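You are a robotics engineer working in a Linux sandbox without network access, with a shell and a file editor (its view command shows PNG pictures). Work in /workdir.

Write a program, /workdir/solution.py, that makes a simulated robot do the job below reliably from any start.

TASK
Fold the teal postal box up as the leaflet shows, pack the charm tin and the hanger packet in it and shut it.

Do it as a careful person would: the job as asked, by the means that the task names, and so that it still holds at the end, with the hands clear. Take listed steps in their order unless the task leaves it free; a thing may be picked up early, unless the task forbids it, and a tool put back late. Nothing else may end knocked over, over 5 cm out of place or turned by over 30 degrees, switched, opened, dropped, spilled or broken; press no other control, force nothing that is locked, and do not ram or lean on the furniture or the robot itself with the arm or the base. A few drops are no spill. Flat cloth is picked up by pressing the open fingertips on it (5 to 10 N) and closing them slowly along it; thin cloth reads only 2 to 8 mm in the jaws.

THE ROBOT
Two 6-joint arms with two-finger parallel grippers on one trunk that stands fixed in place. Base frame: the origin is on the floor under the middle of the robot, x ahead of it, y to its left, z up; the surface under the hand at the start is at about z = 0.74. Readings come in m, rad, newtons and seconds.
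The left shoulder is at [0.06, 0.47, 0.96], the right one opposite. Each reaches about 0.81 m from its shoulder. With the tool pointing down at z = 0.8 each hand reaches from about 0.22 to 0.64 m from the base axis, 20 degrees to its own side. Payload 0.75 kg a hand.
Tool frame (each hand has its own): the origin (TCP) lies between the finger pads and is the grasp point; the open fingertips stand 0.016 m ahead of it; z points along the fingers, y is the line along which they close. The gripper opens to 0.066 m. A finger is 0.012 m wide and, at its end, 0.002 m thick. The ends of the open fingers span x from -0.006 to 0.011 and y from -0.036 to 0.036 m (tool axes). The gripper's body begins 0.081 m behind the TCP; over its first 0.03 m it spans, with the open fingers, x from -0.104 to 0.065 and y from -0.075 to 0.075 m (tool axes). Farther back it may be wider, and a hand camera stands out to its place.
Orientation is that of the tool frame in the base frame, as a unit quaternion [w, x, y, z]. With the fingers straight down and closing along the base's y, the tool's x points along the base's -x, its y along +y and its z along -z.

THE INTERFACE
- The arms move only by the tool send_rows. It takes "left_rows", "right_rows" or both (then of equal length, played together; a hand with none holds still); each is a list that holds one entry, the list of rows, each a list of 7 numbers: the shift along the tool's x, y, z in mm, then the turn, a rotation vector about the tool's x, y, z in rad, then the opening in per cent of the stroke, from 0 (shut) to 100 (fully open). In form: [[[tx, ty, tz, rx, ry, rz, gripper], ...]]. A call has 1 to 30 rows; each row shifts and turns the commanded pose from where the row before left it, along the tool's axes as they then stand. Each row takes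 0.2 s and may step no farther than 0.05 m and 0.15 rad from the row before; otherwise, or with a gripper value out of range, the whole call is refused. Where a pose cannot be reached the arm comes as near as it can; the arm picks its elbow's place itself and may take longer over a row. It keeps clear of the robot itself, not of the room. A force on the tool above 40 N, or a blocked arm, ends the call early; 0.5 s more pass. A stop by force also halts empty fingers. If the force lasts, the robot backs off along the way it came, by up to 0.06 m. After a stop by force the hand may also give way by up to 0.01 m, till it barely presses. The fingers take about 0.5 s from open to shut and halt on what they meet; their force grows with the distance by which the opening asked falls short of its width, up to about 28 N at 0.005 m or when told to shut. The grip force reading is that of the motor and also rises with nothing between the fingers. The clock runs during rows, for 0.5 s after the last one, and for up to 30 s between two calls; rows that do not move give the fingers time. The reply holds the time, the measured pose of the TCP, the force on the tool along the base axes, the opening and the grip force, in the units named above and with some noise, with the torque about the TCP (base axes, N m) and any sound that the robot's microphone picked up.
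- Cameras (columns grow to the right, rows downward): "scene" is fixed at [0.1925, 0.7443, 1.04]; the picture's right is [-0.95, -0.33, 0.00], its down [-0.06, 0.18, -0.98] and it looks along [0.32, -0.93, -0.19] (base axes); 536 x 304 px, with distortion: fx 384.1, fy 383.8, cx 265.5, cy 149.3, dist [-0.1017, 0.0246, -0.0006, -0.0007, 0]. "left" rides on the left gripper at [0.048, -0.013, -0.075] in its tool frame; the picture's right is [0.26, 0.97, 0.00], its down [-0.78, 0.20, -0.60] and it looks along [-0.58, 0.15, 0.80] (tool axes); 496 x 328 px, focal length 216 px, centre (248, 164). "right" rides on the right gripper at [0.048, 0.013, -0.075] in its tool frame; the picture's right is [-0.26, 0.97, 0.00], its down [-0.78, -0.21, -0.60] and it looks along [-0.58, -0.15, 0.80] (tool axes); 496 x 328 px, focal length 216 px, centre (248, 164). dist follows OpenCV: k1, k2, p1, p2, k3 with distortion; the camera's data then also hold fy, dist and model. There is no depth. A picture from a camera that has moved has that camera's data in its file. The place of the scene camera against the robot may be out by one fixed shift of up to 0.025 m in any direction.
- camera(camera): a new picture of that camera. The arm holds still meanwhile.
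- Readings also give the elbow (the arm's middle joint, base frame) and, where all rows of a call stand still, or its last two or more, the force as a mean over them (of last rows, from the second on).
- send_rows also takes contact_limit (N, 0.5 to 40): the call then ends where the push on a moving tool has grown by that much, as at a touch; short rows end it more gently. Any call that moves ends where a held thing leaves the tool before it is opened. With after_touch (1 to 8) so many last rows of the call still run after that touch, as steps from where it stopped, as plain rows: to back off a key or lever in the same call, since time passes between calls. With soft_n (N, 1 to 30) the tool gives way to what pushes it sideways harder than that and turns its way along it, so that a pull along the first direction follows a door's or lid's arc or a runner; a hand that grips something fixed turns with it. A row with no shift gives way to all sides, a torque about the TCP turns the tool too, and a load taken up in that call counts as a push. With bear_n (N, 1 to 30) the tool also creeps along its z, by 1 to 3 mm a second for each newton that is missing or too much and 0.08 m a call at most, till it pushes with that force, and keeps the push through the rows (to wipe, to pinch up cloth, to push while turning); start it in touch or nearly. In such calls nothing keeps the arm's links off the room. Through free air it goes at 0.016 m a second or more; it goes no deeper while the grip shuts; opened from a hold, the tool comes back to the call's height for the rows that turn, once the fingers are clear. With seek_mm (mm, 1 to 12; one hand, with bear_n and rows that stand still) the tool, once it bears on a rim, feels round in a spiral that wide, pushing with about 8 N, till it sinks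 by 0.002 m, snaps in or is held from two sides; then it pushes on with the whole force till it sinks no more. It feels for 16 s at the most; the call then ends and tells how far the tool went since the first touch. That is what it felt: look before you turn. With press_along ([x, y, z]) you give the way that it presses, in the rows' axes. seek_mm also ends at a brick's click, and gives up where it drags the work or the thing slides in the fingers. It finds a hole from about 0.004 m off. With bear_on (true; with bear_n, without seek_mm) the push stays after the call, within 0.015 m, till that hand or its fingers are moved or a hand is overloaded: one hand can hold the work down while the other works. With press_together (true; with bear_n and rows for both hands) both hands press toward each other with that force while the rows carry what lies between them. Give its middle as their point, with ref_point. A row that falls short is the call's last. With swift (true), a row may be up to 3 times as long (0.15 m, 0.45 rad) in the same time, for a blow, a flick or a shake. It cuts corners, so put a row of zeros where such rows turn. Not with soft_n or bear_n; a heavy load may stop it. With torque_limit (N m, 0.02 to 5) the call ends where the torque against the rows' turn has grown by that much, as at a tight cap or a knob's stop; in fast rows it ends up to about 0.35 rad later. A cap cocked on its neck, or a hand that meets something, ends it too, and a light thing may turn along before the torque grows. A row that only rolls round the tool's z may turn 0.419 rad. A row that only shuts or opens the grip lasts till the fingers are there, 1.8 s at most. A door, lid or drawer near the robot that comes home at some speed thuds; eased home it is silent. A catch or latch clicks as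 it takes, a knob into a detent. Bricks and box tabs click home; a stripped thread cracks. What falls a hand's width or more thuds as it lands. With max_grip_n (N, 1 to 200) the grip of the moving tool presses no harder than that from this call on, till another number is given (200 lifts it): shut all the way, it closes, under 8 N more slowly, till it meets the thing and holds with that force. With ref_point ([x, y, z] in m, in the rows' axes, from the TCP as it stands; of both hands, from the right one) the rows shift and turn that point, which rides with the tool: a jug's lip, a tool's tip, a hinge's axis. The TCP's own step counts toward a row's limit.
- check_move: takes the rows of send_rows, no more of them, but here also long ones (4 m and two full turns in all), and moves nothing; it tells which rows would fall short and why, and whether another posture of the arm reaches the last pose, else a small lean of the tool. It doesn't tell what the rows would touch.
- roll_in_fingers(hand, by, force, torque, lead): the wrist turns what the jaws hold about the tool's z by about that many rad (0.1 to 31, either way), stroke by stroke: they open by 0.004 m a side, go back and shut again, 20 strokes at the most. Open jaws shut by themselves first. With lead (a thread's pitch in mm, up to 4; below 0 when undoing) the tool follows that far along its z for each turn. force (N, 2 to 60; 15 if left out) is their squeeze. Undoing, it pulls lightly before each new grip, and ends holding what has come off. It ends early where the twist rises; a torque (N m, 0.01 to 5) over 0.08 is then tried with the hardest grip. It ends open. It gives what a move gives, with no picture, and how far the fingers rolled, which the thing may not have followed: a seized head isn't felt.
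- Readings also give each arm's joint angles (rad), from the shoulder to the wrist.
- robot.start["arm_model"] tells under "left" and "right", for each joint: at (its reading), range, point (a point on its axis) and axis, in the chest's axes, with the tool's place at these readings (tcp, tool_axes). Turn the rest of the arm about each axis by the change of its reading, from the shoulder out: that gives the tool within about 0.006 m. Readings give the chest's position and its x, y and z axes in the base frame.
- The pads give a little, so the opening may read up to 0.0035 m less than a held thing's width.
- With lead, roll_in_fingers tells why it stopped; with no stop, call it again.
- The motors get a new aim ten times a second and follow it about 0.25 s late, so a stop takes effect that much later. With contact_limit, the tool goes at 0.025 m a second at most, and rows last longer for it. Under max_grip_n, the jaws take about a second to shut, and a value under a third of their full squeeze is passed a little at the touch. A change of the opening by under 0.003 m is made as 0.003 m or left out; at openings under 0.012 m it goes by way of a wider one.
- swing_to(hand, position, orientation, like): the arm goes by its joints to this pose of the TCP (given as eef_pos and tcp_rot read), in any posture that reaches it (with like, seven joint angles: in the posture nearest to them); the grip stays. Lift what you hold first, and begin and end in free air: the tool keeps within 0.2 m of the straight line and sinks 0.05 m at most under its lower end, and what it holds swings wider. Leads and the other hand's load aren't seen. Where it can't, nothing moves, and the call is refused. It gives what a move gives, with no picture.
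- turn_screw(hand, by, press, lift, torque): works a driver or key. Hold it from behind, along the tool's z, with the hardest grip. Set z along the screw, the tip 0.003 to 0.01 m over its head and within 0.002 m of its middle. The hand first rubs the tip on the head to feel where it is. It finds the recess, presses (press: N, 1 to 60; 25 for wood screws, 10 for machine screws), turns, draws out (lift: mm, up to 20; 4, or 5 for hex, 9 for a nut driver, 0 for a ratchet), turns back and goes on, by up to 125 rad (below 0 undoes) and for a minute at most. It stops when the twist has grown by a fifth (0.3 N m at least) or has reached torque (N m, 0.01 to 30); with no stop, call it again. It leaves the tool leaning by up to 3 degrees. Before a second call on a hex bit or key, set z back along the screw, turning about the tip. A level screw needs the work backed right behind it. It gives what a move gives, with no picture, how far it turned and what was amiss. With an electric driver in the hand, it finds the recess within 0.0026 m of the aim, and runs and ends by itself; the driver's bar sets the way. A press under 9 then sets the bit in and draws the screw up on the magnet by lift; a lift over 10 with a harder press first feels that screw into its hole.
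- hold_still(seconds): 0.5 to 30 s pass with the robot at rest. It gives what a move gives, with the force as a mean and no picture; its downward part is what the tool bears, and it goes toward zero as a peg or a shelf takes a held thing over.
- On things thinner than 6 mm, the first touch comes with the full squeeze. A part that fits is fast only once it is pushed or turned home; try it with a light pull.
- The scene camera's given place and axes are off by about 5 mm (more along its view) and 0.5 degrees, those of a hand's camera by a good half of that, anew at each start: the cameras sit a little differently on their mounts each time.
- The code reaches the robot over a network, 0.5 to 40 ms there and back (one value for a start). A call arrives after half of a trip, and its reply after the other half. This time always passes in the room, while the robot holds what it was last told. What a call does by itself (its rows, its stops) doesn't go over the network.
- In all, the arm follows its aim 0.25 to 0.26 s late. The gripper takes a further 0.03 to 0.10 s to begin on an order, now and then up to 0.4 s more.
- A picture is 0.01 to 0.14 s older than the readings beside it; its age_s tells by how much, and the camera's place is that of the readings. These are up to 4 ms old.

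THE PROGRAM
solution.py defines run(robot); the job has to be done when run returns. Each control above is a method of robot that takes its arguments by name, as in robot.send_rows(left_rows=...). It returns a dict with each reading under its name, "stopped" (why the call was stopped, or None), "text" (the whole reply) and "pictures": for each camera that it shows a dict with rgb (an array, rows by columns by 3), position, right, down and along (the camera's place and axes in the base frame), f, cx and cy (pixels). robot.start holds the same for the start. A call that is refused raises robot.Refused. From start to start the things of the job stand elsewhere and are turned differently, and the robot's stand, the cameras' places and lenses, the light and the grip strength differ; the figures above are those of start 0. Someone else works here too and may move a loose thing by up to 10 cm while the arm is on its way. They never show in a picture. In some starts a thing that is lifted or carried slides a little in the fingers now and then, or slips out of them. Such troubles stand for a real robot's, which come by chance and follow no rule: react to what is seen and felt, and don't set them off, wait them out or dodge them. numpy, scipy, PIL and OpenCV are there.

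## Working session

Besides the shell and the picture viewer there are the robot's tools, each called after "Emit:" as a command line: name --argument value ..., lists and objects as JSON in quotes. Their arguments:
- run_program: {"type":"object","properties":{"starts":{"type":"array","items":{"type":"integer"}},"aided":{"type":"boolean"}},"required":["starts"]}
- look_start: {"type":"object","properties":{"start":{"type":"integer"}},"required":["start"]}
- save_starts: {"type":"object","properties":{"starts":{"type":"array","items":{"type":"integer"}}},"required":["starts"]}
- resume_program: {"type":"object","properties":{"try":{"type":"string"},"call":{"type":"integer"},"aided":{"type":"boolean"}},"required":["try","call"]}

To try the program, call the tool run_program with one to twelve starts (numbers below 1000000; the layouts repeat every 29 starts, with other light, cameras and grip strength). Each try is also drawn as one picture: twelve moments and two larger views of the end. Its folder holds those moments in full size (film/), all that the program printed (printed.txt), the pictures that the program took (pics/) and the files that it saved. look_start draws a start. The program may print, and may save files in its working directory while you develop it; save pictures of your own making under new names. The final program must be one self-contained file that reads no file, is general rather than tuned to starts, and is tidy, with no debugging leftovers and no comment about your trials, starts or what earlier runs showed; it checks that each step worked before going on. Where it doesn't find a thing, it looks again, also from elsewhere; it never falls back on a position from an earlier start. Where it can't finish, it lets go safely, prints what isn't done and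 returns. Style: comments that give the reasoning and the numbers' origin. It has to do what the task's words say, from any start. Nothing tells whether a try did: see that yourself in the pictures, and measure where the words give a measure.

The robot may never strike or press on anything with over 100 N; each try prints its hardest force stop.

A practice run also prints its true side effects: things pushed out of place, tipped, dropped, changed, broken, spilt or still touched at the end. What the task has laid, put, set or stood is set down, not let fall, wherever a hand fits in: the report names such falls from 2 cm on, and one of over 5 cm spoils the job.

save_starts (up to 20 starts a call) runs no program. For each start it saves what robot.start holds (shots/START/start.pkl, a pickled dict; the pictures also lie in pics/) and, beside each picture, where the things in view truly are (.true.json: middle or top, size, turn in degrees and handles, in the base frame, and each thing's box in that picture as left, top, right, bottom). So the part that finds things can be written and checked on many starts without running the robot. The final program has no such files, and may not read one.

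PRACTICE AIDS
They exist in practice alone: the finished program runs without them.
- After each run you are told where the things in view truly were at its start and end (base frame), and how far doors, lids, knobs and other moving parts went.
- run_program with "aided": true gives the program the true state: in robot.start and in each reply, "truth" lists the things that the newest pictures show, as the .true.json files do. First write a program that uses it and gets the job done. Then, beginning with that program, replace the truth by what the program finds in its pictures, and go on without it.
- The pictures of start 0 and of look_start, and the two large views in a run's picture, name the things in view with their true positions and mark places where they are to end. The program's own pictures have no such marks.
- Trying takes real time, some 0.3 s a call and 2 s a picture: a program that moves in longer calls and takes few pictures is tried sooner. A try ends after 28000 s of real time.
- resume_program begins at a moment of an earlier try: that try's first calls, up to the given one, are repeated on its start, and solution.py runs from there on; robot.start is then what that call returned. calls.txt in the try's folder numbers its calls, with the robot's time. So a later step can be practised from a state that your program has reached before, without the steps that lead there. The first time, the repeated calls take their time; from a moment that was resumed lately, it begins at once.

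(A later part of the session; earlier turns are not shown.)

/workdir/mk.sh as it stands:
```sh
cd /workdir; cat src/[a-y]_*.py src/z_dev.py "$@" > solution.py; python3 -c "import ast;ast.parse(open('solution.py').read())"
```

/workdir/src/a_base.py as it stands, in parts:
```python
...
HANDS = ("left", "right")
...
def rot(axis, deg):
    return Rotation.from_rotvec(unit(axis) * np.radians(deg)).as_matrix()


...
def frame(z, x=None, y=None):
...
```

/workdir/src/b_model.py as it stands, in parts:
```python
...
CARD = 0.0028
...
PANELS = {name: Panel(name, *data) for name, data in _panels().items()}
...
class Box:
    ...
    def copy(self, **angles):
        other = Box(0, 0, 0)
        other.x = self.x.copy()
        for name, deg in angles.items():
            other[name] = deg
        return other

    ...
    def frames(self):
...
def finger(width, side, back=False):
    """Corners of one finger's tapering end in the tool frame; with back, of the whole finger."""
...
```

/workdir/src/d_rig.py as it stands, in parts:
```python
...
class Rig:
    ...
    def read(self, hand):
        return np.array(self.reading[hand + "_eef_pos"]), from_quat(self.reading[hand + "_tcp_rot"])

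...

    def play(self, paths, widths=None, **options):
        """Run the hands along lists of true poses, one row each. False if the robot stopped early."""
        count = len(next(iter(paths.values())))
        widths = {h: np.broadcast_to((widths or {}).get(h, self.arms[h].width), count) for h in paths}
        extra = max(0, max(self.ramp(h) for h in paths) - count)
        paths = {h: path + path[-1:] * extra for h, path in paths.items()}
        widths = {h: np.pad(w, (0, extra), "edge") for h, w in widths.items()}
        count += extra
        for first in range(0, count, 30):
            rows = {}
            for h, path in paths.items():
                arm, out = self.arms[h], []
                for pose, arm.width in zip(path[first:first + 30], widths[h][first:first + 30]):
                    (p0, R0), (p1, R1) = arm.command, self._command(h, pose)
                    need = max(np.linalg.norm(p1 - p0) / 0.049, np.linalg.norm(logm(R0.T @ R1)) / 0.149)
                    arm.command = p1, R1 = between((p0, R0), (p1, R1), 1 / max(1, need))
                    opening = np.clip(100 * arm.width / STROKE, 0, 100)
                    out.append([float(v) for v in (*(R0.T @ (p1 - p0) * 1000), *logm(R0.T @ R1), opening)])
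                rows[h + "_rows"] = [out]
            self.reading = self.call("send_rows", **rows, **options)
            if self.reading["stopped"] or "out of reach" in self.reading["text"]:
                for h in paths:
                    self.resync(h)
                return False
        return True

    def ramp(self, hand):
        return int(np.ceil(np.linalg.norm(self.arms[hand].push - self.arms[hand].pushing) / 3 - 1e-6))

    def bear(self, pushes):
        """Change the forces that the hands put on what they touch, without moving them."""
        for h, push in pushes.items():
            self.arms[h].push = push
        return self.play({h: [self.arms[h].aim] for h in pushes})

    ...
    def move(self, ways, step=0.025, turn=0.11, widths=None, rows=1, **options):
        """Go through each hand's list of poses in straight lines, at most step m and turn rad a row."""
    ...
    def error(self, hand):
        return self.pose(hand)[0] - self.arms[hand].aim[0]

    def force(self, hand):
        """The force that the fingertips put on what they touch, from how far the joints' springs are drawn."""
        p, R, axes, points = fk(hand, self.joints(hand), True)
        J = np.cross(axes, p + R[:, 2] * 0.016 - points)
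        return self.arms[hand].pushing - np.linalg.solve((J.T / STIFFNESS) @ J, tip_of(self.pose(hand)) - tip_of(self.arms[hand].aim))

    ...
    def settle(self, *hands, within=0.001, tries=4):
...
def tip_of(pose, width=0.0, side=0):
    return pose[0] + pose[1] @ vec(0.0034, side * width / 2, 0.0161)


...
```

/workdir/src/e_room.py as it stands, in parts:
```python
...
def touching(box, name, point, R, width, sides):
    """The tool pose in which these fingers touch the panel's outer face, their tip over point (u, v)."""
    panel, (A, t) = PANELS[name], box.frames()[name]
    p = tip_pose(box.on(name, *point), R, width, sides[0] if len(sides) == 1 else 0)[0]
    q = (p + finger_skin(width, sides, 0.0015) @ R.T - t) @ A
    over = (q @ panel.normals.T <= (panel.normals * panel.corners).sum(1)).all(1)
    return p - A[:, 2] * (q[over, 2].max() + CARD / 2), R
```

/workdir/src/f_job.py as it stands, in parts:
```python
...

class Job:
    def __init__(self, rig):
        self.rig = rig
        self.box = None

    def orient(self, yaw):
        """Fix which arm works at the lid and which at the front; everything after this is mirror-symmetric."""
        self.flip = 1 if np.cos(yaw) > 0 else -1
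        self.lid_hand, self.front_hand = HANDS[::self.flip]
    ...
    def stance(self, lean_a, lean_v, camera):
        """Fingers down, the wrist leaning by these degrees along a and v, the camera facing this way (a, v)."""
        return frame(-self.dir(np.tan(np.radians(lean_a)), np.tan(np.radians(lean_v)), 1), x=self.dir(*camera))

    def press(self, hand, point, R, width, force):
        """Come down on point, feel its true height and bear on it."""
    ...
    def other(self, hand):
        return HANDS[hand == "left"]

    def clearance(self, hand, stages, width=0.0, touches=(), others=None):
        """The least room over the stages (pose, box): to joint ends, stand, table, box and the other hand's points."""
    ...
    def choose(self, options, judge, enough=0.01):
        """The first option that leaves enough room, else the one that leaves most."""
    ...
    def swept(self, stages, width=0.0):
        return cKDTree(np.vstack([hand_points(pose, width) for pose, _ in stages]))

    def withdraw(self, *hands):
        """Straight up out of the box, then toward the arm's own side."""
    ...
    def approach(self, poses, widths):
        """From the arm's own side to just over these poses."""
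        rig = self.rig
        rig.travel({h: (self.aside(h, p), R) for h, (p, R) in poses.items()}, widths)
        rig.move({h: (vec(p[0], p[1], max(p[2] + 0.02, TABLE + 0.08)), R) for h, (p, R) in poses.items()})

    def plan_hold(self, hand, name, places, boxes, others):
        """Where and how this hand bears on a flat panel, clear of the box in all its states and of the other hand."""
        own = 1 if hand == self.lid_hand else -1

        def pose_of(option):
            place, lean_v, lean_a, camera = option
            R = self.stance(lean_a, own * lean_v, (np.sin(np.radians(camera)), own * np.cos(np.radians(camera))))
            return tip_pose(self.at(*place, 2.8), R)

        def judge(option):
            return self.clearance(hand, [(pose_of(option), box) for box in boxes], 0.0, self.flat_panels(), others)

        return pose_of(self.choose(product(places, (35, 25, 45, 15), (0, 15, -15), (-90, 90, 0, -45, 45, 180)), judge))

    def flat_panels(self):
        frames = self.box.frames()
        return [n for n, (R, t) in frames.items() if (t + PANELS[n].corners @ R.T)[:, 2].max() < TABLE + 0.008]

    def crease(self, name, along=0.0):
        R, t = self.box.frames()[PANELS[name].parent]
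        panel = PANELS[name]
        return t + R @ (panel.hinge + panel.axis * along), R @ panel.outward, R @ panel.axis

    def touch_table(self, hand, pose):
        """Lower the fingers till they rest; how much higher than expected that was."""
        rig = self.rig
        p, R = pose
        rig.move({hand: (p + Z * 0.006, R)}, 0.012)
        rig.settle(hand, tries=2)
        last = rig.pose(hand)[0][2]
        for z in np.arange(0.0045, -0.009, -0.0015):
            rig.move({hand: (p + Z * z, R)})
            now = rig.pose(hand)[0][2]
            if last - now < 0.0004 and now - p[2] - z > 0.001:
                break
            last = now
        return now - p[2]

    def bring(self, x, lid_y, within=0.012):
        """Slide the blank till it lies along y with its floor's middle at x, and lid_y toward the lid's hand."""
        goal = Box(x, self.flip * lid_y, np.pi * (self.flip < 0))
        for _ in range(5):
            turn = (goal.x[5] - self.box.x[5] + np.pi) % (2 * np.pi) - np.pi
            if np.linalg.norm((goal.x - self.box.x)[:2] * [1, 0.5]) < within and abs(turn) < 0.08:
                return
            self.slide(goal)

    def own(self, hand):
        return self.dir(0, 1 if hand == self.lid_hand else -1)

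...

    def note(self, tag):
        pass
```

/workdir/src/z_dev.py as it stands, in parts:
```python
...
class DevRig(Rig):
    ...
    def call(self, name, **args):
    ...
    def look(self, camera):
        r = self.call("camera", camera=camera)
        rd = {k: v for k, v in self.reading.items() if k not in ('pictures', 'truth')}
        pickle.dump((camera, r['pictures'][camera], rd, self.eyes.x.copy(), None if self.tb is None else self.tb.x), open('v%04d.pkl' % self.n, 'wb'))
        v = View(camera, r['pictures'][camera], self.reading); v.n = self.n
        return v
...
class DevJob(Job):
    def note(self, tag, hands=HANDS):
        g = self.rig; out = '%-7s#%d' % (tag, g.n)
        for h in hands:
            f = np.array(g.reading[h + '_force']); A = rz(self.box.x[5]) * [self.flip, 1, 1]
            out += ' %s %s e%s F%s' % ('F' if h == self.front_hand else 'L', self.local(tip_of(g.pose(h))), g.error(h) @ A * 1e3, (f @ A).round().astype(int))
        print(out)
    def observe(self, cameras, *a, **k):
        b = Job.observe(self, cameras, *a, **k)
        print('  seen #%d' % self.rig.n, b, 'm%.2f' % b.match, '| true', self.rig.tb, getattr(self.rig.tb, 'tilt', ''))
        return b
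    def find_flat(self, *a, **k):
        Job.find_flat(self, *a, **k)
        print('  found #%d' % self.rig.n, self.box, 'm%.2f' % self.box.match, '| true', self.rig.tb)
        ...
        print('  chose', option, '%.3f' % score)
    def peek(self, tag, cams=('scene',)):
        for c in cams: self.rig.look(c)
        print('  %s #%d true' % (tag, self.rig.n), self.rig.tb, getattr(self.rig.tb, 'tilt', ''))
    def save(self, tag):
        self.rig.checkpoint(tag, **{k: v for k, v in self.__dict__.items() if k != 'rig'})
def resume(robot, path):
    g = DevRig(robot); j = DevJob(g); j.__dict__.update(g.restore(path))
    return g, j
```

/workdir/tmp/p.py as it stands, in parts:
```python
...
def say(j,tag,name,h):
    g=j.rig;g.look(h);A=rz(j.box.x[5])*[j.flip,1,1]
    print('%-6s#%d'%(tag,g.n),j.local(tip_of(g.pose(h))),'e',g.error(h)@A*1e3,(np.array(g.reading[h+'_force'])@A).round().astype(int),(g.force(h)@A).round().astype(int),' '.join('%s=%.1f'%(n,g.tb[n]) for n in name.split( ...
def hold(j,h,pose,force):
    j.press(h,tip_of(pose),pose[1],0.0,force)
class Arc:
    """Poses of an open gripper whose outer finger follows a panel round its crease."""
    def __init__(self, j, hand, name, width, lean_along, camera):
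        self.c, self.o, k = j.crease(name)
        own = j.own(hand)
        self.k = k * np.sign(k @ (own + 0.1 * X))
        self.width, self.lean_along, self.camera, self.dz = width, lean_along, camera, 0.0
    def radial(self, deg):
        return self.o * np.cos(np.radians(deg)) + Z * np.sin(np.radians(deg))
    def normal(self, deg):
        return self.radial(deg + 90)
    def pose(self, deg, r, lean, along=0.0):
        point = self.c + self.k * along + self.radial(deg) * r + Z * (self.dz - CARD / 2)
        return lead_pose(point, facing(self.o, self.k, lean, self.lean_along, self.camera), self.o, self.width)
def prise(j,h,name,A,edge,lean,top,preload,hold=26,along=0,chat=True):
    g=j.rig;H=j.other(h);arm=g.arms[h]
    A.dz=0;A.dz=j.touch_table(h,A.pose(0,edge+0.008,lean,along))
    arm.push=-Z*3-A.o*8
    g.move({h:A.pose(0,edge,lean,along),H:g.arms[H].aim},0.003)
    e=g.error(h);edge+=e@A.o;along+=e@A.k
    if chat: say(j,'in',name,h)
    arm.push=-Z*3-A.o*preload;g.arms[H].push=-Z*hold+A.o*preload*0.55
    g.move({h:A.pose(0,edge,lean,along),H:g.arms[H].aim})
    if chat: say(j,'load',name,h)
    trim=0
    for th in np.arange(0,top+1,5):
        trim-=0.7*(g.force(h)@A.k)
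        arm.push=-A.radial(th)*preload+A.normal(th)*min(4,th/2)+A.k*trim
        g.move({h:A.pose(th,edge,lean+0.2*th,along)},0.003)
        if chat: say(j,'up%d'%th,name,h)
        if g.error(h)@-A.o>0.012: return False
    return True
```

View /workdir/tmp/m.png

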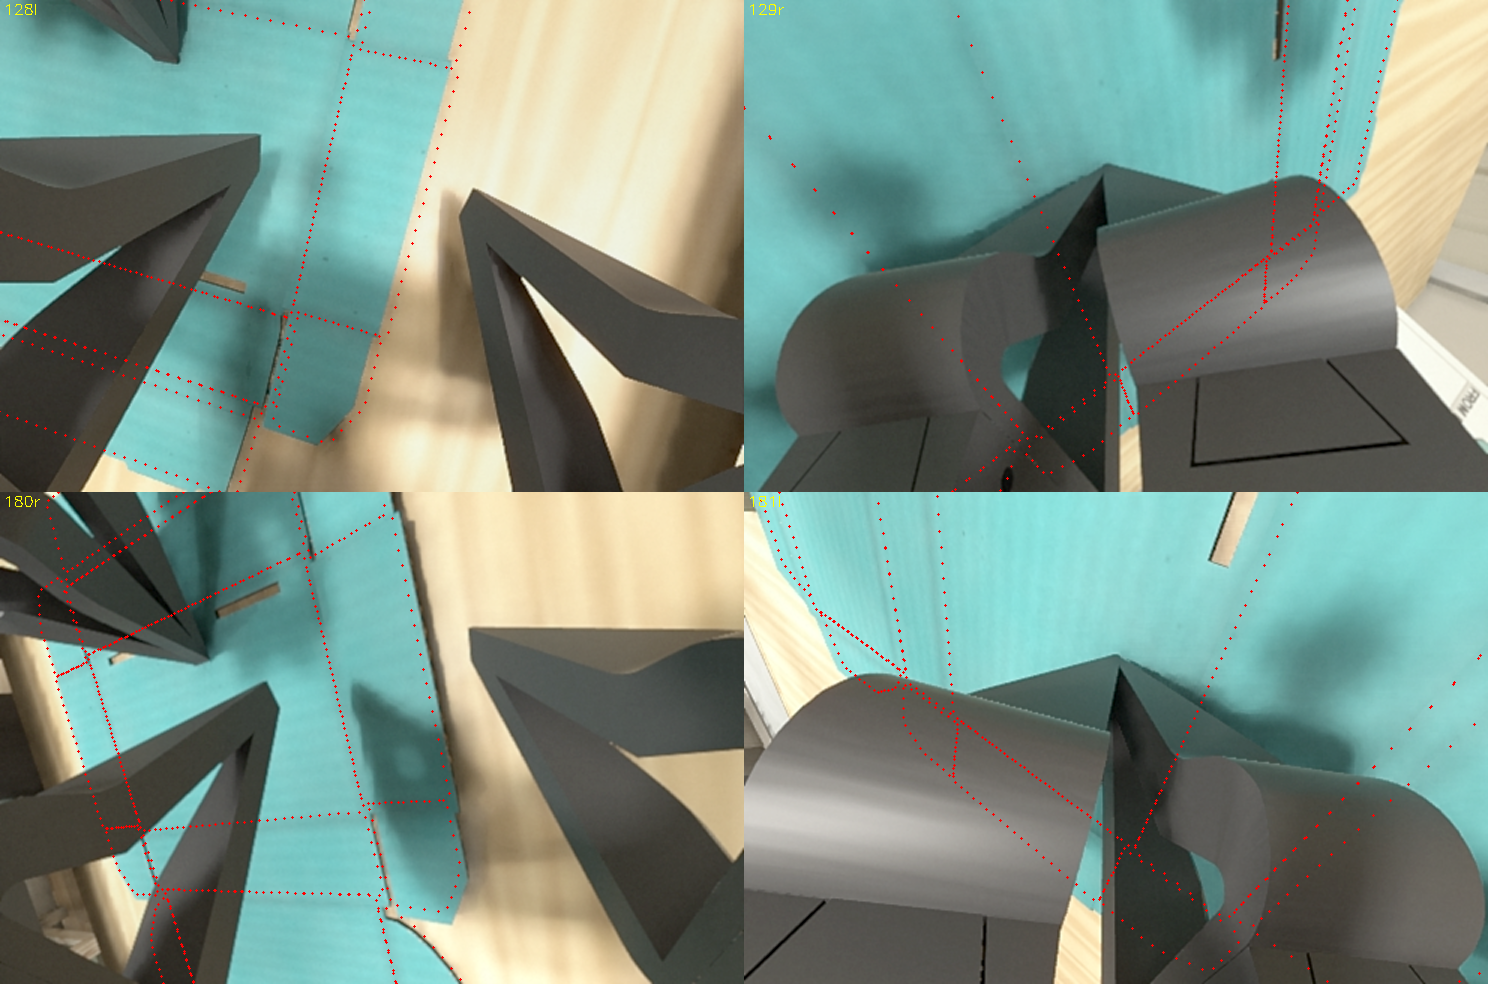

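```bash
cd /workdir
python3 - <<'E'
s=open('tmp/p.py').read()
a=s.index('def prise')
s=s[:a]+'''def prise(j,h,name,A,edge,lean,top,preload,hold=26,along=0,chat=True,step=5,lift=3,curl=0.2):
    g=j.rig;H=j.other(h);arm=g.arms[h]
    A.dz=0
    g.move({h:A.pose(0.004/edge*57,edge+0.008,lean,along)},0.012);g.settle(h,tries=1)
    arm.push=-Z*9;g.move({h:A.pose(0,edge+0.008,lean,along)},0.002)
    A.dz=g.error(h)[2]
    if chat: say(j,'dz%.1f'%(A.dz*1e3),name,h)
    arm.push=-Z*8-A.o*9
    g.move({h:A.pose(0,edge,lean,along)},0.002)
    e=g.error(h);edge+=e@A.o;along+=e@A.k
    if chat: say(j,'in',name,h)
    arm.push=-Z*6-A.o*preload;g.arms[H].push=-Z*hold+A.o*preload*0.5
    g.move({h:A.pose(0,edge,lean,along),H:g.arms[H].aim})
    if chat: say(j,'load',name,h)
    for th in np.arange(step,top+1,step):
        arm.push=-A.radial(th)*preload+A.normal(th)*lift
        g.move({h:A.pose(th,edge,lean+curl*th,along)},0.003)
        if chat: say(j,'up%d'%th,name,h)
        if g.error(h)@-A.o>0.015: return False
    return True
'''
open('tmp/p.py','w').write(s)
E
cat > tmp/e.py <<'E'
def run(robot):
    g,j=resume(robot,'024_start10/ck_bR.pkl')
    W=0.06
    h='left';H='right';name='side'+j.near
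    A=Arc(j,h,name,W,30,-1)
    st=[(A.pose(th,r,lo,al),j.box.copy(**{name:th})) for th,r,lo,al in ((0,.047,7,-.01),)]
    hp=j.plan_hold(H,'base',[(-10,30)],[s[1] for s in st],j.swept(st,W))
    j.withdraw(*HANDS)
    j.approach({h:A.pose(0,.047,7,-.01),H:hp},{h:W,H:0})
    hold(j,H,hp,22)
    print(prise(j,h,name,A,0.039,5,30,17,along=-0.01))
    g.bear({h:0*Z,H:0*Z});j.withdraw(*HANDS);j.peek('rest',[h])
    h,H=H,h;name='back';W=0.04
    A=Arc(j,h,name,W,0,-1)
    def jd(o):
        A.lean_along,A.camera=o
        return j.clearance(h,[(A.pose(0,.175,7),j.box)],W,j.flat_panels())
    jd(j.choose(product((0,10,-10),(1,-1)),jd))
    st=[(A.pose(th,.167,7),j.box.copy(back=th)) for th in (0,15,30)]
    hp=j.plan_hold(H,'base',[(0,10),(0,-10)],[s[1] for s in st],j.swept(st,W))
    j.approach({h:A.pose(0,.175,7),H:hp},{h:W,H:0})
    hold(j,H,hp,18)
    print(prise(j,h,'back lid flap',A,0.167,5,32,12,hold=20,step=4,lift=1.5))
    g.bear({h:0*Z});g.move({h:A.pose(28,.2,10)});j.withdraw(*HANDS);j.peek('rest',[h,'scene'])
    j.save('x')
E
sh mk.sh tmp/cal.py tmp/p.py tmp/e.py
```

```text
(no output)
```

Emit:
resume_program --try "024_start10" --call 97 --aided true

```text
start 10: the program ran to its end; ended at 187 s after 64 calls; force stops 0; side effects: none; picture: runs/026_start10/film.png
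truly, at the start (base frame, m): teal postal box middle [0.332, -0.012, 0.741], turned -106.0 degrees; charm tin middle [0.35, 0.272, 0.748], turned -37.0 degrees; teal postal box inside top [0.333, -0.012, 0.743], turned -106.0 degrees; hanger packet middle [0.331, -0.245, 0.748], turned -1.0 degrees; teal postal box left side middle [0.358, 0.081, 0.741], turned to 0.0 degrees (shut 90.0, open 0.0); teal postal box left front ear middle [0.285, 0.101, 0.741], turned to -0.0 degrees (shut 90.0, open 0.0); teal postal box right back ear middle [0.376, -0.124, 0.741], turned to 0.0 degrees (shut 90.0, open 0.0); teal postal box left back ear middle [0.428, 0.061, 0.741], turned to 0.0 degrees (shut 90.0, open 0.0); teal postal box right lid wing middle [0.448, -0.133, 0.741], turned to 0.0 degrees (shut 90.0, open 0.0); teal postal box front wall middle [0.261, 0.008, 0.741], turned to -0.0 degrees (shut 90.0, open 0.0); teal postal box right side middle [0.306, -0.104, 0.741], turned to 0.0 degrees (shut 90.0, open 0.0); teal postal box wall top middle [0.239, 0.014, 0.741], turned to -0.0 degrees (shut 90.0, open 0.0); teal postal box inner wall middle [0.217, 0.02, 0.741], turned to 0.0 degrees (shut 90.0, open 0.0); teal postal box back wall middle [0.403, -0.032, 0.741], turned to -0.0 degrees (shut 90.0, open 0.0); teal postal box lid middle [0.469, -0.05, 0.741], turned to -0.0 degrees (shut 90.0, open 0.0); teal postal box left lid wing middle [0.494, 0.032, 0.741], turned to 0.0 degrees (shut 90.0, open 0.0)
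truly, at the end (base frame, m): teal postal box middle [0.394, 0.003, 0.741], turned 180.0 degrees; charm tin middle [0.35, 0.272, 0.748], turned -37.0 degrees; teal postal box inside top [0.394, 0.002, 0.743], turned 180.0 degrees; hanger packet middle [0.331, -0.245, 0.748], turned -1.0 degrees; teal postal box lid flap middle [0.393, -0.201, 0.762], turned to 1.0 degrees (shut 90.0, open 0.0); teal postal box inner wall middle [0.395, 0.123, 0.742], turned to 0.0 degrees (shut 90.0, open 0.0); teal postal box wall top middle [0.395, 0.1, 0.742], turned to -0.0 degrees (shut 90.0, open 0.0); teal postal box lid middle [0.394, -0.138, 0.75], turned to 10.2 degrees (shut 90.0, open 0.0); teal postal box front wall middle [0.395, 0.077, 0.742], turned to 0.0 degrees (shut 90.0, open 0.0); teal postal box left lid wing middle [0.479, -0.141, 0.751], turned to 0.0 degrees (shut 90.0, open 0.0); teal postal box right lid wing middle [0.308, -0.14, 0.751], turned to 0.0 degrees (shut 90.0, open 0.0); teal postal box left front ear middle [0.491, 0.078, 0.742], turned to 0.0 degrees (shut 90.0, open 0.0); teal postal box right front ear middle [0.299, 0.079, 0.744], turned to 0.0 degrees (shut 90.0, open 0.0); teal postal box back wall middle [0.394, -0.07, 0.742], turned to 0.0 degrees (shut 90.0, open 0.0); teal postal box left back ear middle [0.49, -0.07, 0.742], turned to 0.0 degrees (shut 90.0, open 0.0); teal postal box right back ear middle [0.298, -0.069, 0.744], turned to 0.0 degrees (shut 90.0, open 0.0)
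truly, parts that move: teal postal box left side turns from 90 (shut) to 0 (open) degrees: 0 at the start, 0 to 0 on the way, 0 at the end; teal postal box left front ear turns from 90 (shut) to 0 (open) degrees: -0 at the start, -0 to -0 on the way, 0 at the end; teal postal box right back ear turns from 90 (shut) to 0 (open) degrees: 0 at the start, 0 to 0 on the way, 0 at the end; teal postal box left back ear turns from 90 (shut) to 0 (open) degrees: 0 at the start, 0 to 0 on the way, 0 at the end; teal postal box right lid wing turns from 90 (shut) to 0 (open) degrees: 0 at the start, 0 to 0 on the way, 0 at the end; teal postal box front wall turns from 90 (shut) to 0 (open) degrees: -0 at the start, -0 to -0 on the way, 0 at the end; teal postal box right side turns from 90 (shut) to 0 (open) degrees: 0 at the start, 0 to 25.9 on the way, 7.2 at the end; teal postal box wall top turns from 90 (shut) to 0 (open) degrees: -0 at the start, -0 to -0 on the way, -0 at the end
  chose ((-10, 30), 35, 0, -90) 0.026
dz1.6 #107 [-91.5   9.3   6.9] e [ 2.3 -0.7  1.6] [-3 -9 18] [  0   3 -12] sideR=0.0 [-1.7 -2.7] 0
in    #109 [-90.7   9.9   7. ] e [-4.8 -0.1  0.2] [-18 -16  20] [ 13   5 -13] sideR=0.0 [-1.7 -2.7] 0
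load  #111 [-81.9   7.6   7.6] e [ 8.4 -2.4  0.6] [-5 10 -3] [13 -2 -4] sideR=-0.0 [-0.7 -2.7] 0
up5   #113 [-82.2   7.6  10.2] e [ 8.1 -2.3 -1. ] [ -6   7 -11] [12 -5  7] sideR=3.3 [-0.7 -2.7] 0
up10  #115 [-81.6   7.7  12.8] e [ 8.3 -2.3 -2.8] [ -3  12 -11] [10 -8 10] sideR=6.8 [-0.7 -2.7] 0
up15  #117 [-81.5   7.8  16.2] e [ 7.7 -2.1 -3.7] [ -3  14 -11] [  9 -10  10] sideR=10.9 [-0.7 -2.7] 0
up20  #119 [-81.1   7.4  19.5] e [ 7.1 -2.5 -4.6] [ -2  13 -10] [  9 -10  10] sideR=15.3 [ 0.3 -2.7] 0
up25  #121 [-79.6   7.2  24.8] e [ 7.3 -2.7 -3.4] [-2 13 -8] [10 -7  5] sideR=22.9 [ 0.3 -2.7] 0
up30  #123 [-79.    7.   27.4] e [ 6.2 -2.8 -4.7] [-1 14 -8] [ 9 -9  5] sideR=25.9 [ 0.3 -2.7] 0
True
  rest #126 true (0.3990 -0.0010 179.0) sideR=7 0
  chose (0, 1) 0.044
  chose ((0, 10), 35, 0, -90) 0.026
dz0.4 #136 [ -1.7 208.6   2.5] e [-1.8 -0.6  0.4] [-8  7 14] [  2  -1 -12] back=0.0 lid=0.0 flap=-0.0 [ 0.3 -2.7] 0
in    #138 [  0.6 200.6   2.9] e [ 0.5 -0.6  0.3] [-8 13 10] [-1 -8 -8] back=0.0 lid=0.0 flap=-0.0 [ 0.3 -3.7] 0
load  #140 [  0.8 199.2   3.1] e [ 0.3 -1.3  0.6] [-12  20  11] [  0 -11  -6] back=0.0 lid=-0.0 flap=-0.0 [ 0.3 -3.7] 0
up4   #142 [  3.3 198.1  14.3] e [ 2.6 -2.  -0.2] [  9   4 -10] [-4 -8  6] back=1.3 lid=3.2 flap=-0.0 [ 0.3 -4.7] 0
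up8   #144 [  3.7 196.8  26.8] e [ 3.1 -2.1  0.4] [ 9  4 -6] [-4 -9  4] back=2.8 lid=6.7 flap=-0.0 [ 0.3 -4.7] 0
up12  #146 [  3.9 194.8  38.7] e [ 3.2 -2.   0.6] [ 1  9 -7] [-4 -8  3] back=4.6 lid=9.5 flap=0.5 [ 0.3 -4.7] 0
up16  #148 [  3.9 191.5  51.1] e [ 3.3 -2.6  1.4] [-1 11 -5] [-4 -8  1] back=6.2 lid=12.6 flap=2.3 [ 0.3 -4.7] 0
up20  #150 [  4.  187.1  62.6] e [ 3.4 -3.4  1.5] [ 0 10 -4] [-5 -7  1] back=6.5 lid=17.2 flap=3.7 [ 0.3 -4.7] 0
up24  #152 [  4.1 180.7  75.6] e [ 3.4 -5.3  3.4] [ 1  9 -4] [-5 -7 -2] back=5.5 lid=24.9 flap=4.0 [ 0.3 -4.7] 0
up28  #154 [  3.9 173.7  86.4] e [ 3.1 -7.2  3.5] [ 3  6 -5] [-6 -4 -1] back=5.2 lid=30.8 flap=4.0 [ 0.3 -4.7] 0
up32  #156 [  2.5 166.3  96.7] e [ 1.7 -8.9  3.4] [ 3  5 -4] [-6 -3 -1] back=5.4 lid=36.1 flap=4.0 [ 0.3 -4.7] 0
True
  rest #161 true (0.3940 0.0030 180.0) lid=10 sideR=7 0
CHECKPOINT x call 161
```

```bash
cd /workdir
python3 - <<'E'
s=open('src/d_rig.py').read()
s=s.replace('''    def play(self, paths, widths=None, **options):''','''    def play(self, paths, widths=None, pushes=None, **options):''')
s=s.replace('''        extra = max(0, max(self.ramp(h) for h in paths) - count)
''','''        pushes = {h: np.broadcast_to((pushes or {}).get(h, self.arms[h].push), (count, 3)) for h in paths}
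        extra = max(0, max(self.ramp(h) for h in paths) - count)
        pushes = {h: np.pad(f, ((0, extra), (0, 0)), "edge") for h, f in pushes.items()}
''')
s=s.replace('''                for pose, arm.width in zip(path[first:first + 30], widths[h][first:first + 30]):
''','''                for pose, arm.width, arm.push in list(zip(path, widths[h], pushes[h]))[first:first + 30]:
''')
open('src/d_rig.py','w').write(s)

s=open('src/f_job.py').read()
a=s.index('    def touch_table(');b=s.index('    def bring(')
s=s[:a]+s[b:]
a=s.index('    def prise(');b=s.index('    def note(')
s=s[:a]+'''    def hold(self, hand, pose, force):
        self.press(hand, tip_of(pose), pose[1], 0.0, force)

    def prise(self, hand, arc, lean, preload, along, top):
        """Lift a panel by its cut edge with the pad of one finger; False if the finger slips off."""
        rig, arm, holder = self.rig, self.rig.arms[hand], self.other(hand)
        arc.floor = 0.004
        rig.move({hand: arc.pose(0, arc.edge + 0.008, lean, along)}, 0.012)
        rig.settle(hand, tries=1)
        arc.floor, arm.push = 0.0, -Z * 9
        rig.move({hand: arc.pose(0, arc.edge + 0.008, lean, along)}, 0.002)
        arc.floor = rig.error(hand)[2]
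        arm.push = -Z * 8 - arc.out * 12
        rig.move({hand: arc.pose(0, arc.edge, lean, along)}, 0.002)
        rig.bear({hand: -Z * 6 - arc.out * preload, holder: -Z * 24 + arc.out * preload / 2})
        along += rig.error(hand) @ arc.along
        self.note("loaded", [hand])
        angles = np.linspace(0, top, int(np.radians(top) * arc.edge / 0.003) + 2)[1:]
        rig.play({hand: [arc.pose(a, arc.edge, lean + a / 5, along) for a in angles]},
                 pushes={hand: [arc.radial(a + 90) * 3 - arc.radial(a) * preload for a in angles]})
        self.note("lifted", [hand])
        return rig.error(hand) @ arc.out > -0.015

    def let_down(self, hand, arc, angle, lean, along):
        """Take the finger off the lifted edge and back to over the table beyond it."""
        rig = self.rig
        rig.bear({hand: np.zeros(3), self.other(hand): -Z * 18})
        rig.move({hand: [arc.pose(angle, arc.edge + 0.012, lean, along),
                         arc.pose(angle / 2, arc.edge + 0.014, lean, along)]}, 0.012)

    def open_crease(self, hand, arc, along=0.0, top=33):
        for preload in (17, 15, 20, 13):
            held = self.prise(hand, arc, 5, preload, along, top)
            self.let_down(hand, arc, top, 5, along)
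            if held:
                return True
        return False

'''+s[b:]
s=s.replace('class Job:','''class Arc:
    """Poses of the open gripper whose outer finger follows a panel round its crease."""

    def __init__(self, box, name, edge, side, width, lean_along, camera):
        R, t = box.frames()[PANELS[name].parent]
        self.centre, self.out = t + R @ PANELS[name].hinge, R @ PANELS[name].outward
        self.along = np.cross(self.out, Z) * np.sign(np.cross(self.out, Z) @ side)
        self.edge, self.width, self.floor = edge, width, 0.0
        self.upright = rot(np.cross(Z, self.along), lean_along) @ frame(-Z, x=self.along * camera)

    def radial(self, angle):
        return self.out * np.cos(np.radians(angle)) + Z * np.sin(np.radians(angle))

    def pose(self, angle, radius, lean, along=0.0):
        """The pad's end at this place round the crease, its lowest corner level with the panel's underside."""
        R = rot(np.cross(Z, self.out), lean) @ self.upright
        end = finger(self.width, np.sign(R[:, 1] @ self.out))[:4] @ R.T
        lead = end.mean(0)
        lead = lead + self.out * ((end - lead) @ self.out).min() + Z * (end - lead)[:, 2].min()
        point = self.centre + self.along * along + self.radial(angle) * radius + Z * (self.floor - CARD / 2)
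        return point - lead, R


class Job:''')
b=s.index('    def note(')
s=s[:b]+'''    def fold_side(self, tag, hand, top=131):
        rig, name, holder = self.rig, "side" + tag, self.other(hand)
        a, v = (1 if tag == self.far else -1), (1 if hand == self.lid_hand else -1)
        marks = (0, 0.047, 5, -0.01), (0, 0.047, 15, 0.015), (90, 0.032, 20, 0.015), (top, 0.032, 20, 0.015)

        def arc_of(option):
            return Arc(self.box, name, 0.039, self.own(hand), 0.06, *option)

        def stages(option):
            return [(arc_of(option).pose(*mark), self.box.copy(**{name: mark[0]})) for mark in marks]

        option = self.choose(product((30, 20, 38), (-1, 1)),
                             lambda o: self.clearance(hand, stages(o), 0.06, self.flat_panels() + [name]), 0.005)
        arc = arc_of(option)
        hold = self.plan_hold(holder, [(10 * a, -30 * v), (0, -42 * v)], stages(option), 0.06)
        self.approach({hand: arc.pose(*marks[0]), holder: hold}, {hand: arc.width, holder: 0.0})
        self.hold(holder, hold, 20)
        if self.box[name] > 4.5 or self.open_crease(hand, arc, -0.01):
            arc.edge = 0.037
            self.prise(hand, arc, 15, 10, 0.015, 36)
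            angles = np.linspace(45, top, 12)
            rig.play({hand: [arc.pose(t, 0.032, 20, 0.015) for t in angles]},
                     pushes={hand: [arc.radial(t + 90) * 4 for t in angles]})
            rig.call("hold_still", seconds=10)
            self.note("over", [hand])
            rig.bear({hand: np.zeros(3), holder: -Z * 10})
            rig.move({hand: [arc.pose(115, 0.045, 20, 0.015), arc.pose(95, 0.055, 20, 0.015)]}, 0.008)
            self.box[name] = 77
        self.withdraw(*HANDS)

    def fold_ear(self, end, tag, top=155):
        rig, name = self.rig, end + tag
        hand = self.front_hand if end == "fear" else self.lid_hand
        holder, a, v = self.other(hand), (1 if tag == self.far else -1), (1 if end == "bear" else -1)
        point = self.flip * a * 94, v * 79

        def stages(option, count=5):
            R = self.stance(*option[:2], (np.sin(np.radians(option[2])), v * np.cos(np.radians(option[2]))))
            boxes = [self.box.copy(**{name: t}) for t in np.linspace(self.box[name] - 18, top, count)]
            return [(touching(box, name, point, R, 0.0, (-1, 1)), box) for box in boxes]

        option = self.choose(product((0, 12, -12), (20 * v, 30 * v, 10 * v), (-90, 90, 0, -45, 45, 180)),
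                             lambda o: self.clearance(hand, stages(o), 0.0, ["base", "front", "back", name]), 0.005)
        path = stages(option, 16)
        hold = self.plan_hold(holder, [(-10 * a, -25 * v), (0, -40 * v)], path[::3], 0.0)
        self.approach({hand: path[0][0], holder: hold}, dict.fromkeys(HANDS, 0.0))
        self.hold(holder, hold, 12)
        rig.move({hand: path[0][0]}, 0.012)
        rig.settle(hand, tries=2)
        rig.play({hand: [pose for pose, _ in path]}, pushes={hand: [box.frames()[name][0][:, 2] * 2 for _, box in path]})
        rig.call("hold_still", seconds=6)
        self.note("over", [hand])
        back = stages(option, 16)[14:7:-1] if self.box[name] < 40 else path[::-1]
        rig.arms[hand].push = np.zeros(3)
        rig.play({hand: [pose for pose, _ in back]})
        self.box[name] = 0.57 * top
        self.withdraw(*HANDS)

'''+s[b:]
s=s.replace('def note(self, tag):','def note(self, tag, hands):')
s=s.replace('''    def plan_hold(self, hand, name, places, boxes, others):''','''    def plan_hold(self, hand, places, stages, width):''')
s=s.replace('''        own = 1 if hand == self.lid_hand else -1

''','''        own = 1 if hand == self.lid_hand else -1
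        boxes, others = [box for _, box in stages], self.swept(stages, width)

''')
open('src/f_job.py','w').write(s)

s=open('src/z_dev.py').read()
s=s.replace('''        g = self.rig; out = '%-7s#%d' % (tag, g.n)
''','''        g = self.rig; g.look(hands[0]); out = '%-7s#%d' % (tag, g.n)
''')
s=s.replace('''(f @ A).round().astype(int))
        print(out)''','''(g.force(h) @ A).round().astype(int))
        print(out, g.tb, getattr(g.tb, 'tilt', '') or '')''')
s=s.replace('''    def peek(''','''    def cheat(self):
        self.peek('cheat', ('left', 'right', 'scene')); self.box.x[6:] = self.rig.tb.x[6:]
    def peek(''')
open('src/z_dev.py','w').write(s)
E
cat > tmp/e.py <<'E'
def run(robot):
    g,j=resume(robot,'026_start10/ck_x.pkl')
    j.box['lid']=10;j.box['side'+j.near]=7;j.find_flat()
    j.fold_side(j.near,'left');j.cheat()
    j.bring(0.345,0)
    j.fold_side(j.far,'right');j.cheat()
    j.observe(['left','right','scene'],sideL=8,sideR=8)
    j.save('sides')
    for end in ('fear','bear'):
        for tag in (j.far,j.near):
            j.fold_ear(end,tag);j.observe(['left','right','scene'],**{end+tag:15,'side'+tag:3})
    j.save('ears')
E
sh mk.sh tmp/cal.py tmp/e.py
```

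```text
(no output)
```

Emit:
resume_program --try "026_start10" --call 161 --aided true

```text
start 10: the program ran to its end; ended at 436 s after 150 calls; force stops 0; side effects: none; picture: runs/027_start10/film.png
truly, at the start (base frame, m): teal postal box middle [0.332, -0.012, 0.741], turned -106.0 degrees; charm tin middle [0.35, 0.272, 0.748], turned -37.0 degrees; teal postal box inside top [0.333, -0.012, 0.743], turned -106.0 degrees; hanger packet middle [0.331, -0.245, 0.748], turned -1.0 degrees; teal postal box left side middle [0.358, 0.081, 0.741], turned to 0.0 degrees (shut 90.0, open 0.0); teal postal box left front ear middle [0.285, 0.101, 0.741], turned to -0.0 degrees (shut 90.0, open 0.0); teal postal box right back ear middle [0.376, -0.124, 0.741], turned to 0.0 degrees (shut 90.0, open 0.0); teal postal box left back ear middle [0.428, 0.061, 0.741], turned to 0.0 degrees (shut 90.0, open 0.0); teal postal box right lid wing middle [0.448, -0.133, 0.741], turned to 0.0 degrees (shut 90.0, open 0.0); teal postal box front wall middle [0.261, 0.008, 0.741], turned to -0.0 degrees (shut 90.0, open 0.0); teal postal box right side middle [0.306, -0.104, 0.741], turned to 0.0 degrees (shut 90.0, open 0.0); teal postal box wall top middle [0.239, 0.014, 0.741], turned to -0.0 degrees (shut 90.0, open 0.0); teal postal box inner wall middle [0.217, 0.02, 0.741], turned to 0.0 degrees (shut 90.0, open 0.0); teal postal box back wall middle [0.403, -0.032, 0.741], turned to -0.0 degrees (shut 90.0, open 0.0); teal postal box lid middle [0.469, -0.05, 0.741], turned to -0.0 degrees (shut 90.0, open 0.0); teal postal box left lid wing middle [0.494, 0.032, 0.741], turned to 0.0 degrees (shut 90.0, open 0.0)
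truly, at the end (base frame, m): teal postal box middle [0.386, -0.008, 0.742], turned -178.0 degrees; charm tin middle [0.35, 0.272, 0.748], turned -37.0 degrees; teal postal box inside top [0.386, -0.01, 0.743], turned -178.0 degrees; hanger packet middle [0.331, -0.245, 0.748], turned -1.0 degrees; teal postal box right lid wing middle [0.305, -0.155, 0.752], turned to 0.0 degrees (shut 90.0, open 0.0); teal postal box lid middle [0.391, -0.15, 0.751], turned to 11.5 degrees (shut 90.0, open 0.0); teal postal box right back ear middle [0.312, -0.084, 0.761], turned to 6.7 degrees (shut 90.0, open 0.0); teal postal box inner wall middle [0.382, 0.111, 0.743], turned to 1.3 degrees (shut 90.0, open 0.0); teal postal box lid flap middle [0.393, -0.212, 0.764], turned to 0.9 degrees (shut 90.0, open 0.0); teal postal box wall top middle [0.383, 0.088, 0.742], turned to 0.1 degrees (shut 90.0, open 0.0); teal postal box front wall middle [0.384, 0.065, 0.742], turned to 0.7 degrees (shut 90.0, open 0.0); teal postal box back wall middle [0.389, -0.082, 0.742], turned to -0.1 degrees (shut 90.0, open 0.0); teal postal box right front ear middle [0.304, 0.064, 0.761], turned to 1.4 degrees (shut 90.0, open 0.0); teal postal box left front ear middle [0.447, 0.045, 0.769], turned to 87.8 degrees (shut 90.0, open 0.0); teal postal box right side middle [0.306, -0.011, 0.761], turned to 80.3 degrees (shut 90.0, open 0.0); teal postal box left lid wing middle [0.477, -0.149, 0.752], turned to 0.0 degrees (shut 90.0, open 0.0)
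truly, parts that move: teal postal box left side turns from 90 (shut) to 0 (open) degrees: 0 at the start, 0 to 126.8 on the way, 64.7 at the end; teal postal box left front ear turns from 90 (shut) to 0 (open) degrees: -0 at the start, -0 to 150.1 on the way, 87.8 at the end; teal postal box right back ear turns from 90 (shut) to 0 (open) degrees: 0 at the start, -2.7 to 6.8 on the way, 6.7 at the end; teal postal box left back ear turns from 90 (shut) to 0 (open) degrees: 0 at the start, 0 to 158 on the way, 92.6 at the end; teal postal box right lid wing turns from 90 (shut) to 0 (open) degrees: 0 at the start, 0 to 0 on the way, 0 at the end; teal postal box front wall turns from 90 (shut) to 0 (open) degrees: -0 at the start, -0 to 0.7 on the way, 0.7 at the end; teal postal box right side turns from 90 (shut) to 0 (open) degrees: 0 at the start, 0 to 135.6 on the way, 80.3 at the end; teal postal box wall top turns from 90 (shut) to 0 (open) degrees: -0 at the start, -0 to 0.4 on the way, 0.1 at the end
.0) lid=10 sideR=136 fearR=-3 bearR=-3 
  cheat #188 true (0.3970 -0.0010 177.0) lid=10 sideR=80 0
  found #207 (0.3491 -0.0069 -182.9) lid=10 sideR=80 m0.70 | true (0.3450 -0.0050 178.0) lid=11 sideR=80
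  chose (30, -1) 0.024
  chose ((10, -30), 35, 0, -90) 0.019
loaded #219 L [84.  -9.9  7.8] e[-1.6  0.1  1.1] F[-14  -4 -10] (0.3460 -0.0060 177.0) lid=11 sideR=80 
lifted #221 L [79.1 -8.4 27.6] e[-1.1  1.5 -4. ] F[-16   1  -4] (0.3430 -0.0050 176.0) lid=11 sideR=80 sideL=25 
loaded #229 L [82.7 16.6 12.9] e[-2.1  1.6  0.7] F[ -6  -5 -11] (0.3430 -0.0050 176.0) lid=11 sideR=80 sideL=7 
lifted #231 L [77.1 16.5 33.8] e[-2.2 -0.  -4. ] F[-10   2   0] (0.3430 -0.0050 176.0) lid=11 sideR=80 sideL=34 
over   #234 L [30.  16.5 38.4] e[ 2.1  1.5 -0.7] F[-4  0 -2] (0.3430 -0.0050 176.0) lid=11 sideR=80 sideL=127 
  cheat #240 true (0.3420 -0.0040 176.0) lid=11 sideR=80 sideL=75 0
  seen #243 (0.3446 -0.0064 -184.7) lid=11 sideR=87 sideL=81 m0.77 | true (0.3420 -0.0040 176.0) lid=11 sideR=80 sideL=75 0
CHECKPOINT sides call 243
  chose (0, -20, -90) 0.010
  chose ((-10, 25), 35, 0, 180) 0.011
over   #253 F [ 62.7 -29.5  22. ] e[ 3.5 -0.5  0. ] F[-2 -2  3] (0.3420 -0.0050 176.0) lid=11 sideR=80 sideL=66 fearL=150 
  seen #258 (0.3433 -0.0079 -184.4) lid=11 sideR=87 sideL=71 fearL=86 m0.77 | true (0.3420 -0.0060 176.0) lid=11 sideR=80 sideL=66 fearL=88 0
  chose (0, -10, 90) 0.009
  chose ((10, 25), 35, 15, -90) 0.011
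over   #271 F [-61.3 -27.2  18.8] e[-7.4  3.4 -1.3] F[ 0 -1  1] (0.3610 -0.0200 175.0) lid=11 sideR=99 sideL=66 fearL=88 
  seen #276 (0.3682 -0.0230 -189.9) lid=11 sideR=85 fearR=88 sideL=71 fearL=86 m0.85 | true (0.3670 -0.0210 170.0) lid=11 sideR=80 fearR=2 sideL=66 fearL=88 0
  chose (0, 20, -90) 0.012
  chose ((0, -40), 35, 0, -90) 0.014
over   #288 L [66.9 27.9 23.5] e[ 1.3  0.2 -0.3] F[1 0 1] (0.3670 -0.0210 170.0) lid=12 sideR=80 fearR=2 sideL=65 fearL=88 bearL=158 
  seen #293 (0.3678 -0.0230 -189.8) lid=11 sideR=85 fearR=88 sideL=69 fearL=86 bearL=98 m0.95 | true (0.3670 -0.0190 170.0) lid=12 sideR=80 fearR=2 sideL=65 fearL=88 bearL=93 0
  chose (0, 10, 90) 0.007
  chose ((0, -40), 45, 0, 0) 0.010
over   #306 L [-63.3  28.9  20. ] e[-8.2 -1.2 -0.8] F[ 1 -1  0] (0.3850 -0.0070 176.0) lid=11 sideR=97 bearR=6 sideL=65 fearL=88 bearL=93 
  seen #311 (0.3870 -0.0108 -178.6) lid=11 sideR=86 fearR=88 bearR=88 sideL=69 fearL=86 bearL=98 m0.66 | true (0.3860 -0.0080 -178.0) lid=12 sideR=80 bearR=7 sideL=65 fearL=88 bearL=93 0
CHECKPOINT ears call 311
```

```bash
cd /workdir
cd tmp; python3 vv.py 27 309 310 311 242 -m -s 1.5
```

```text
(no output)
```

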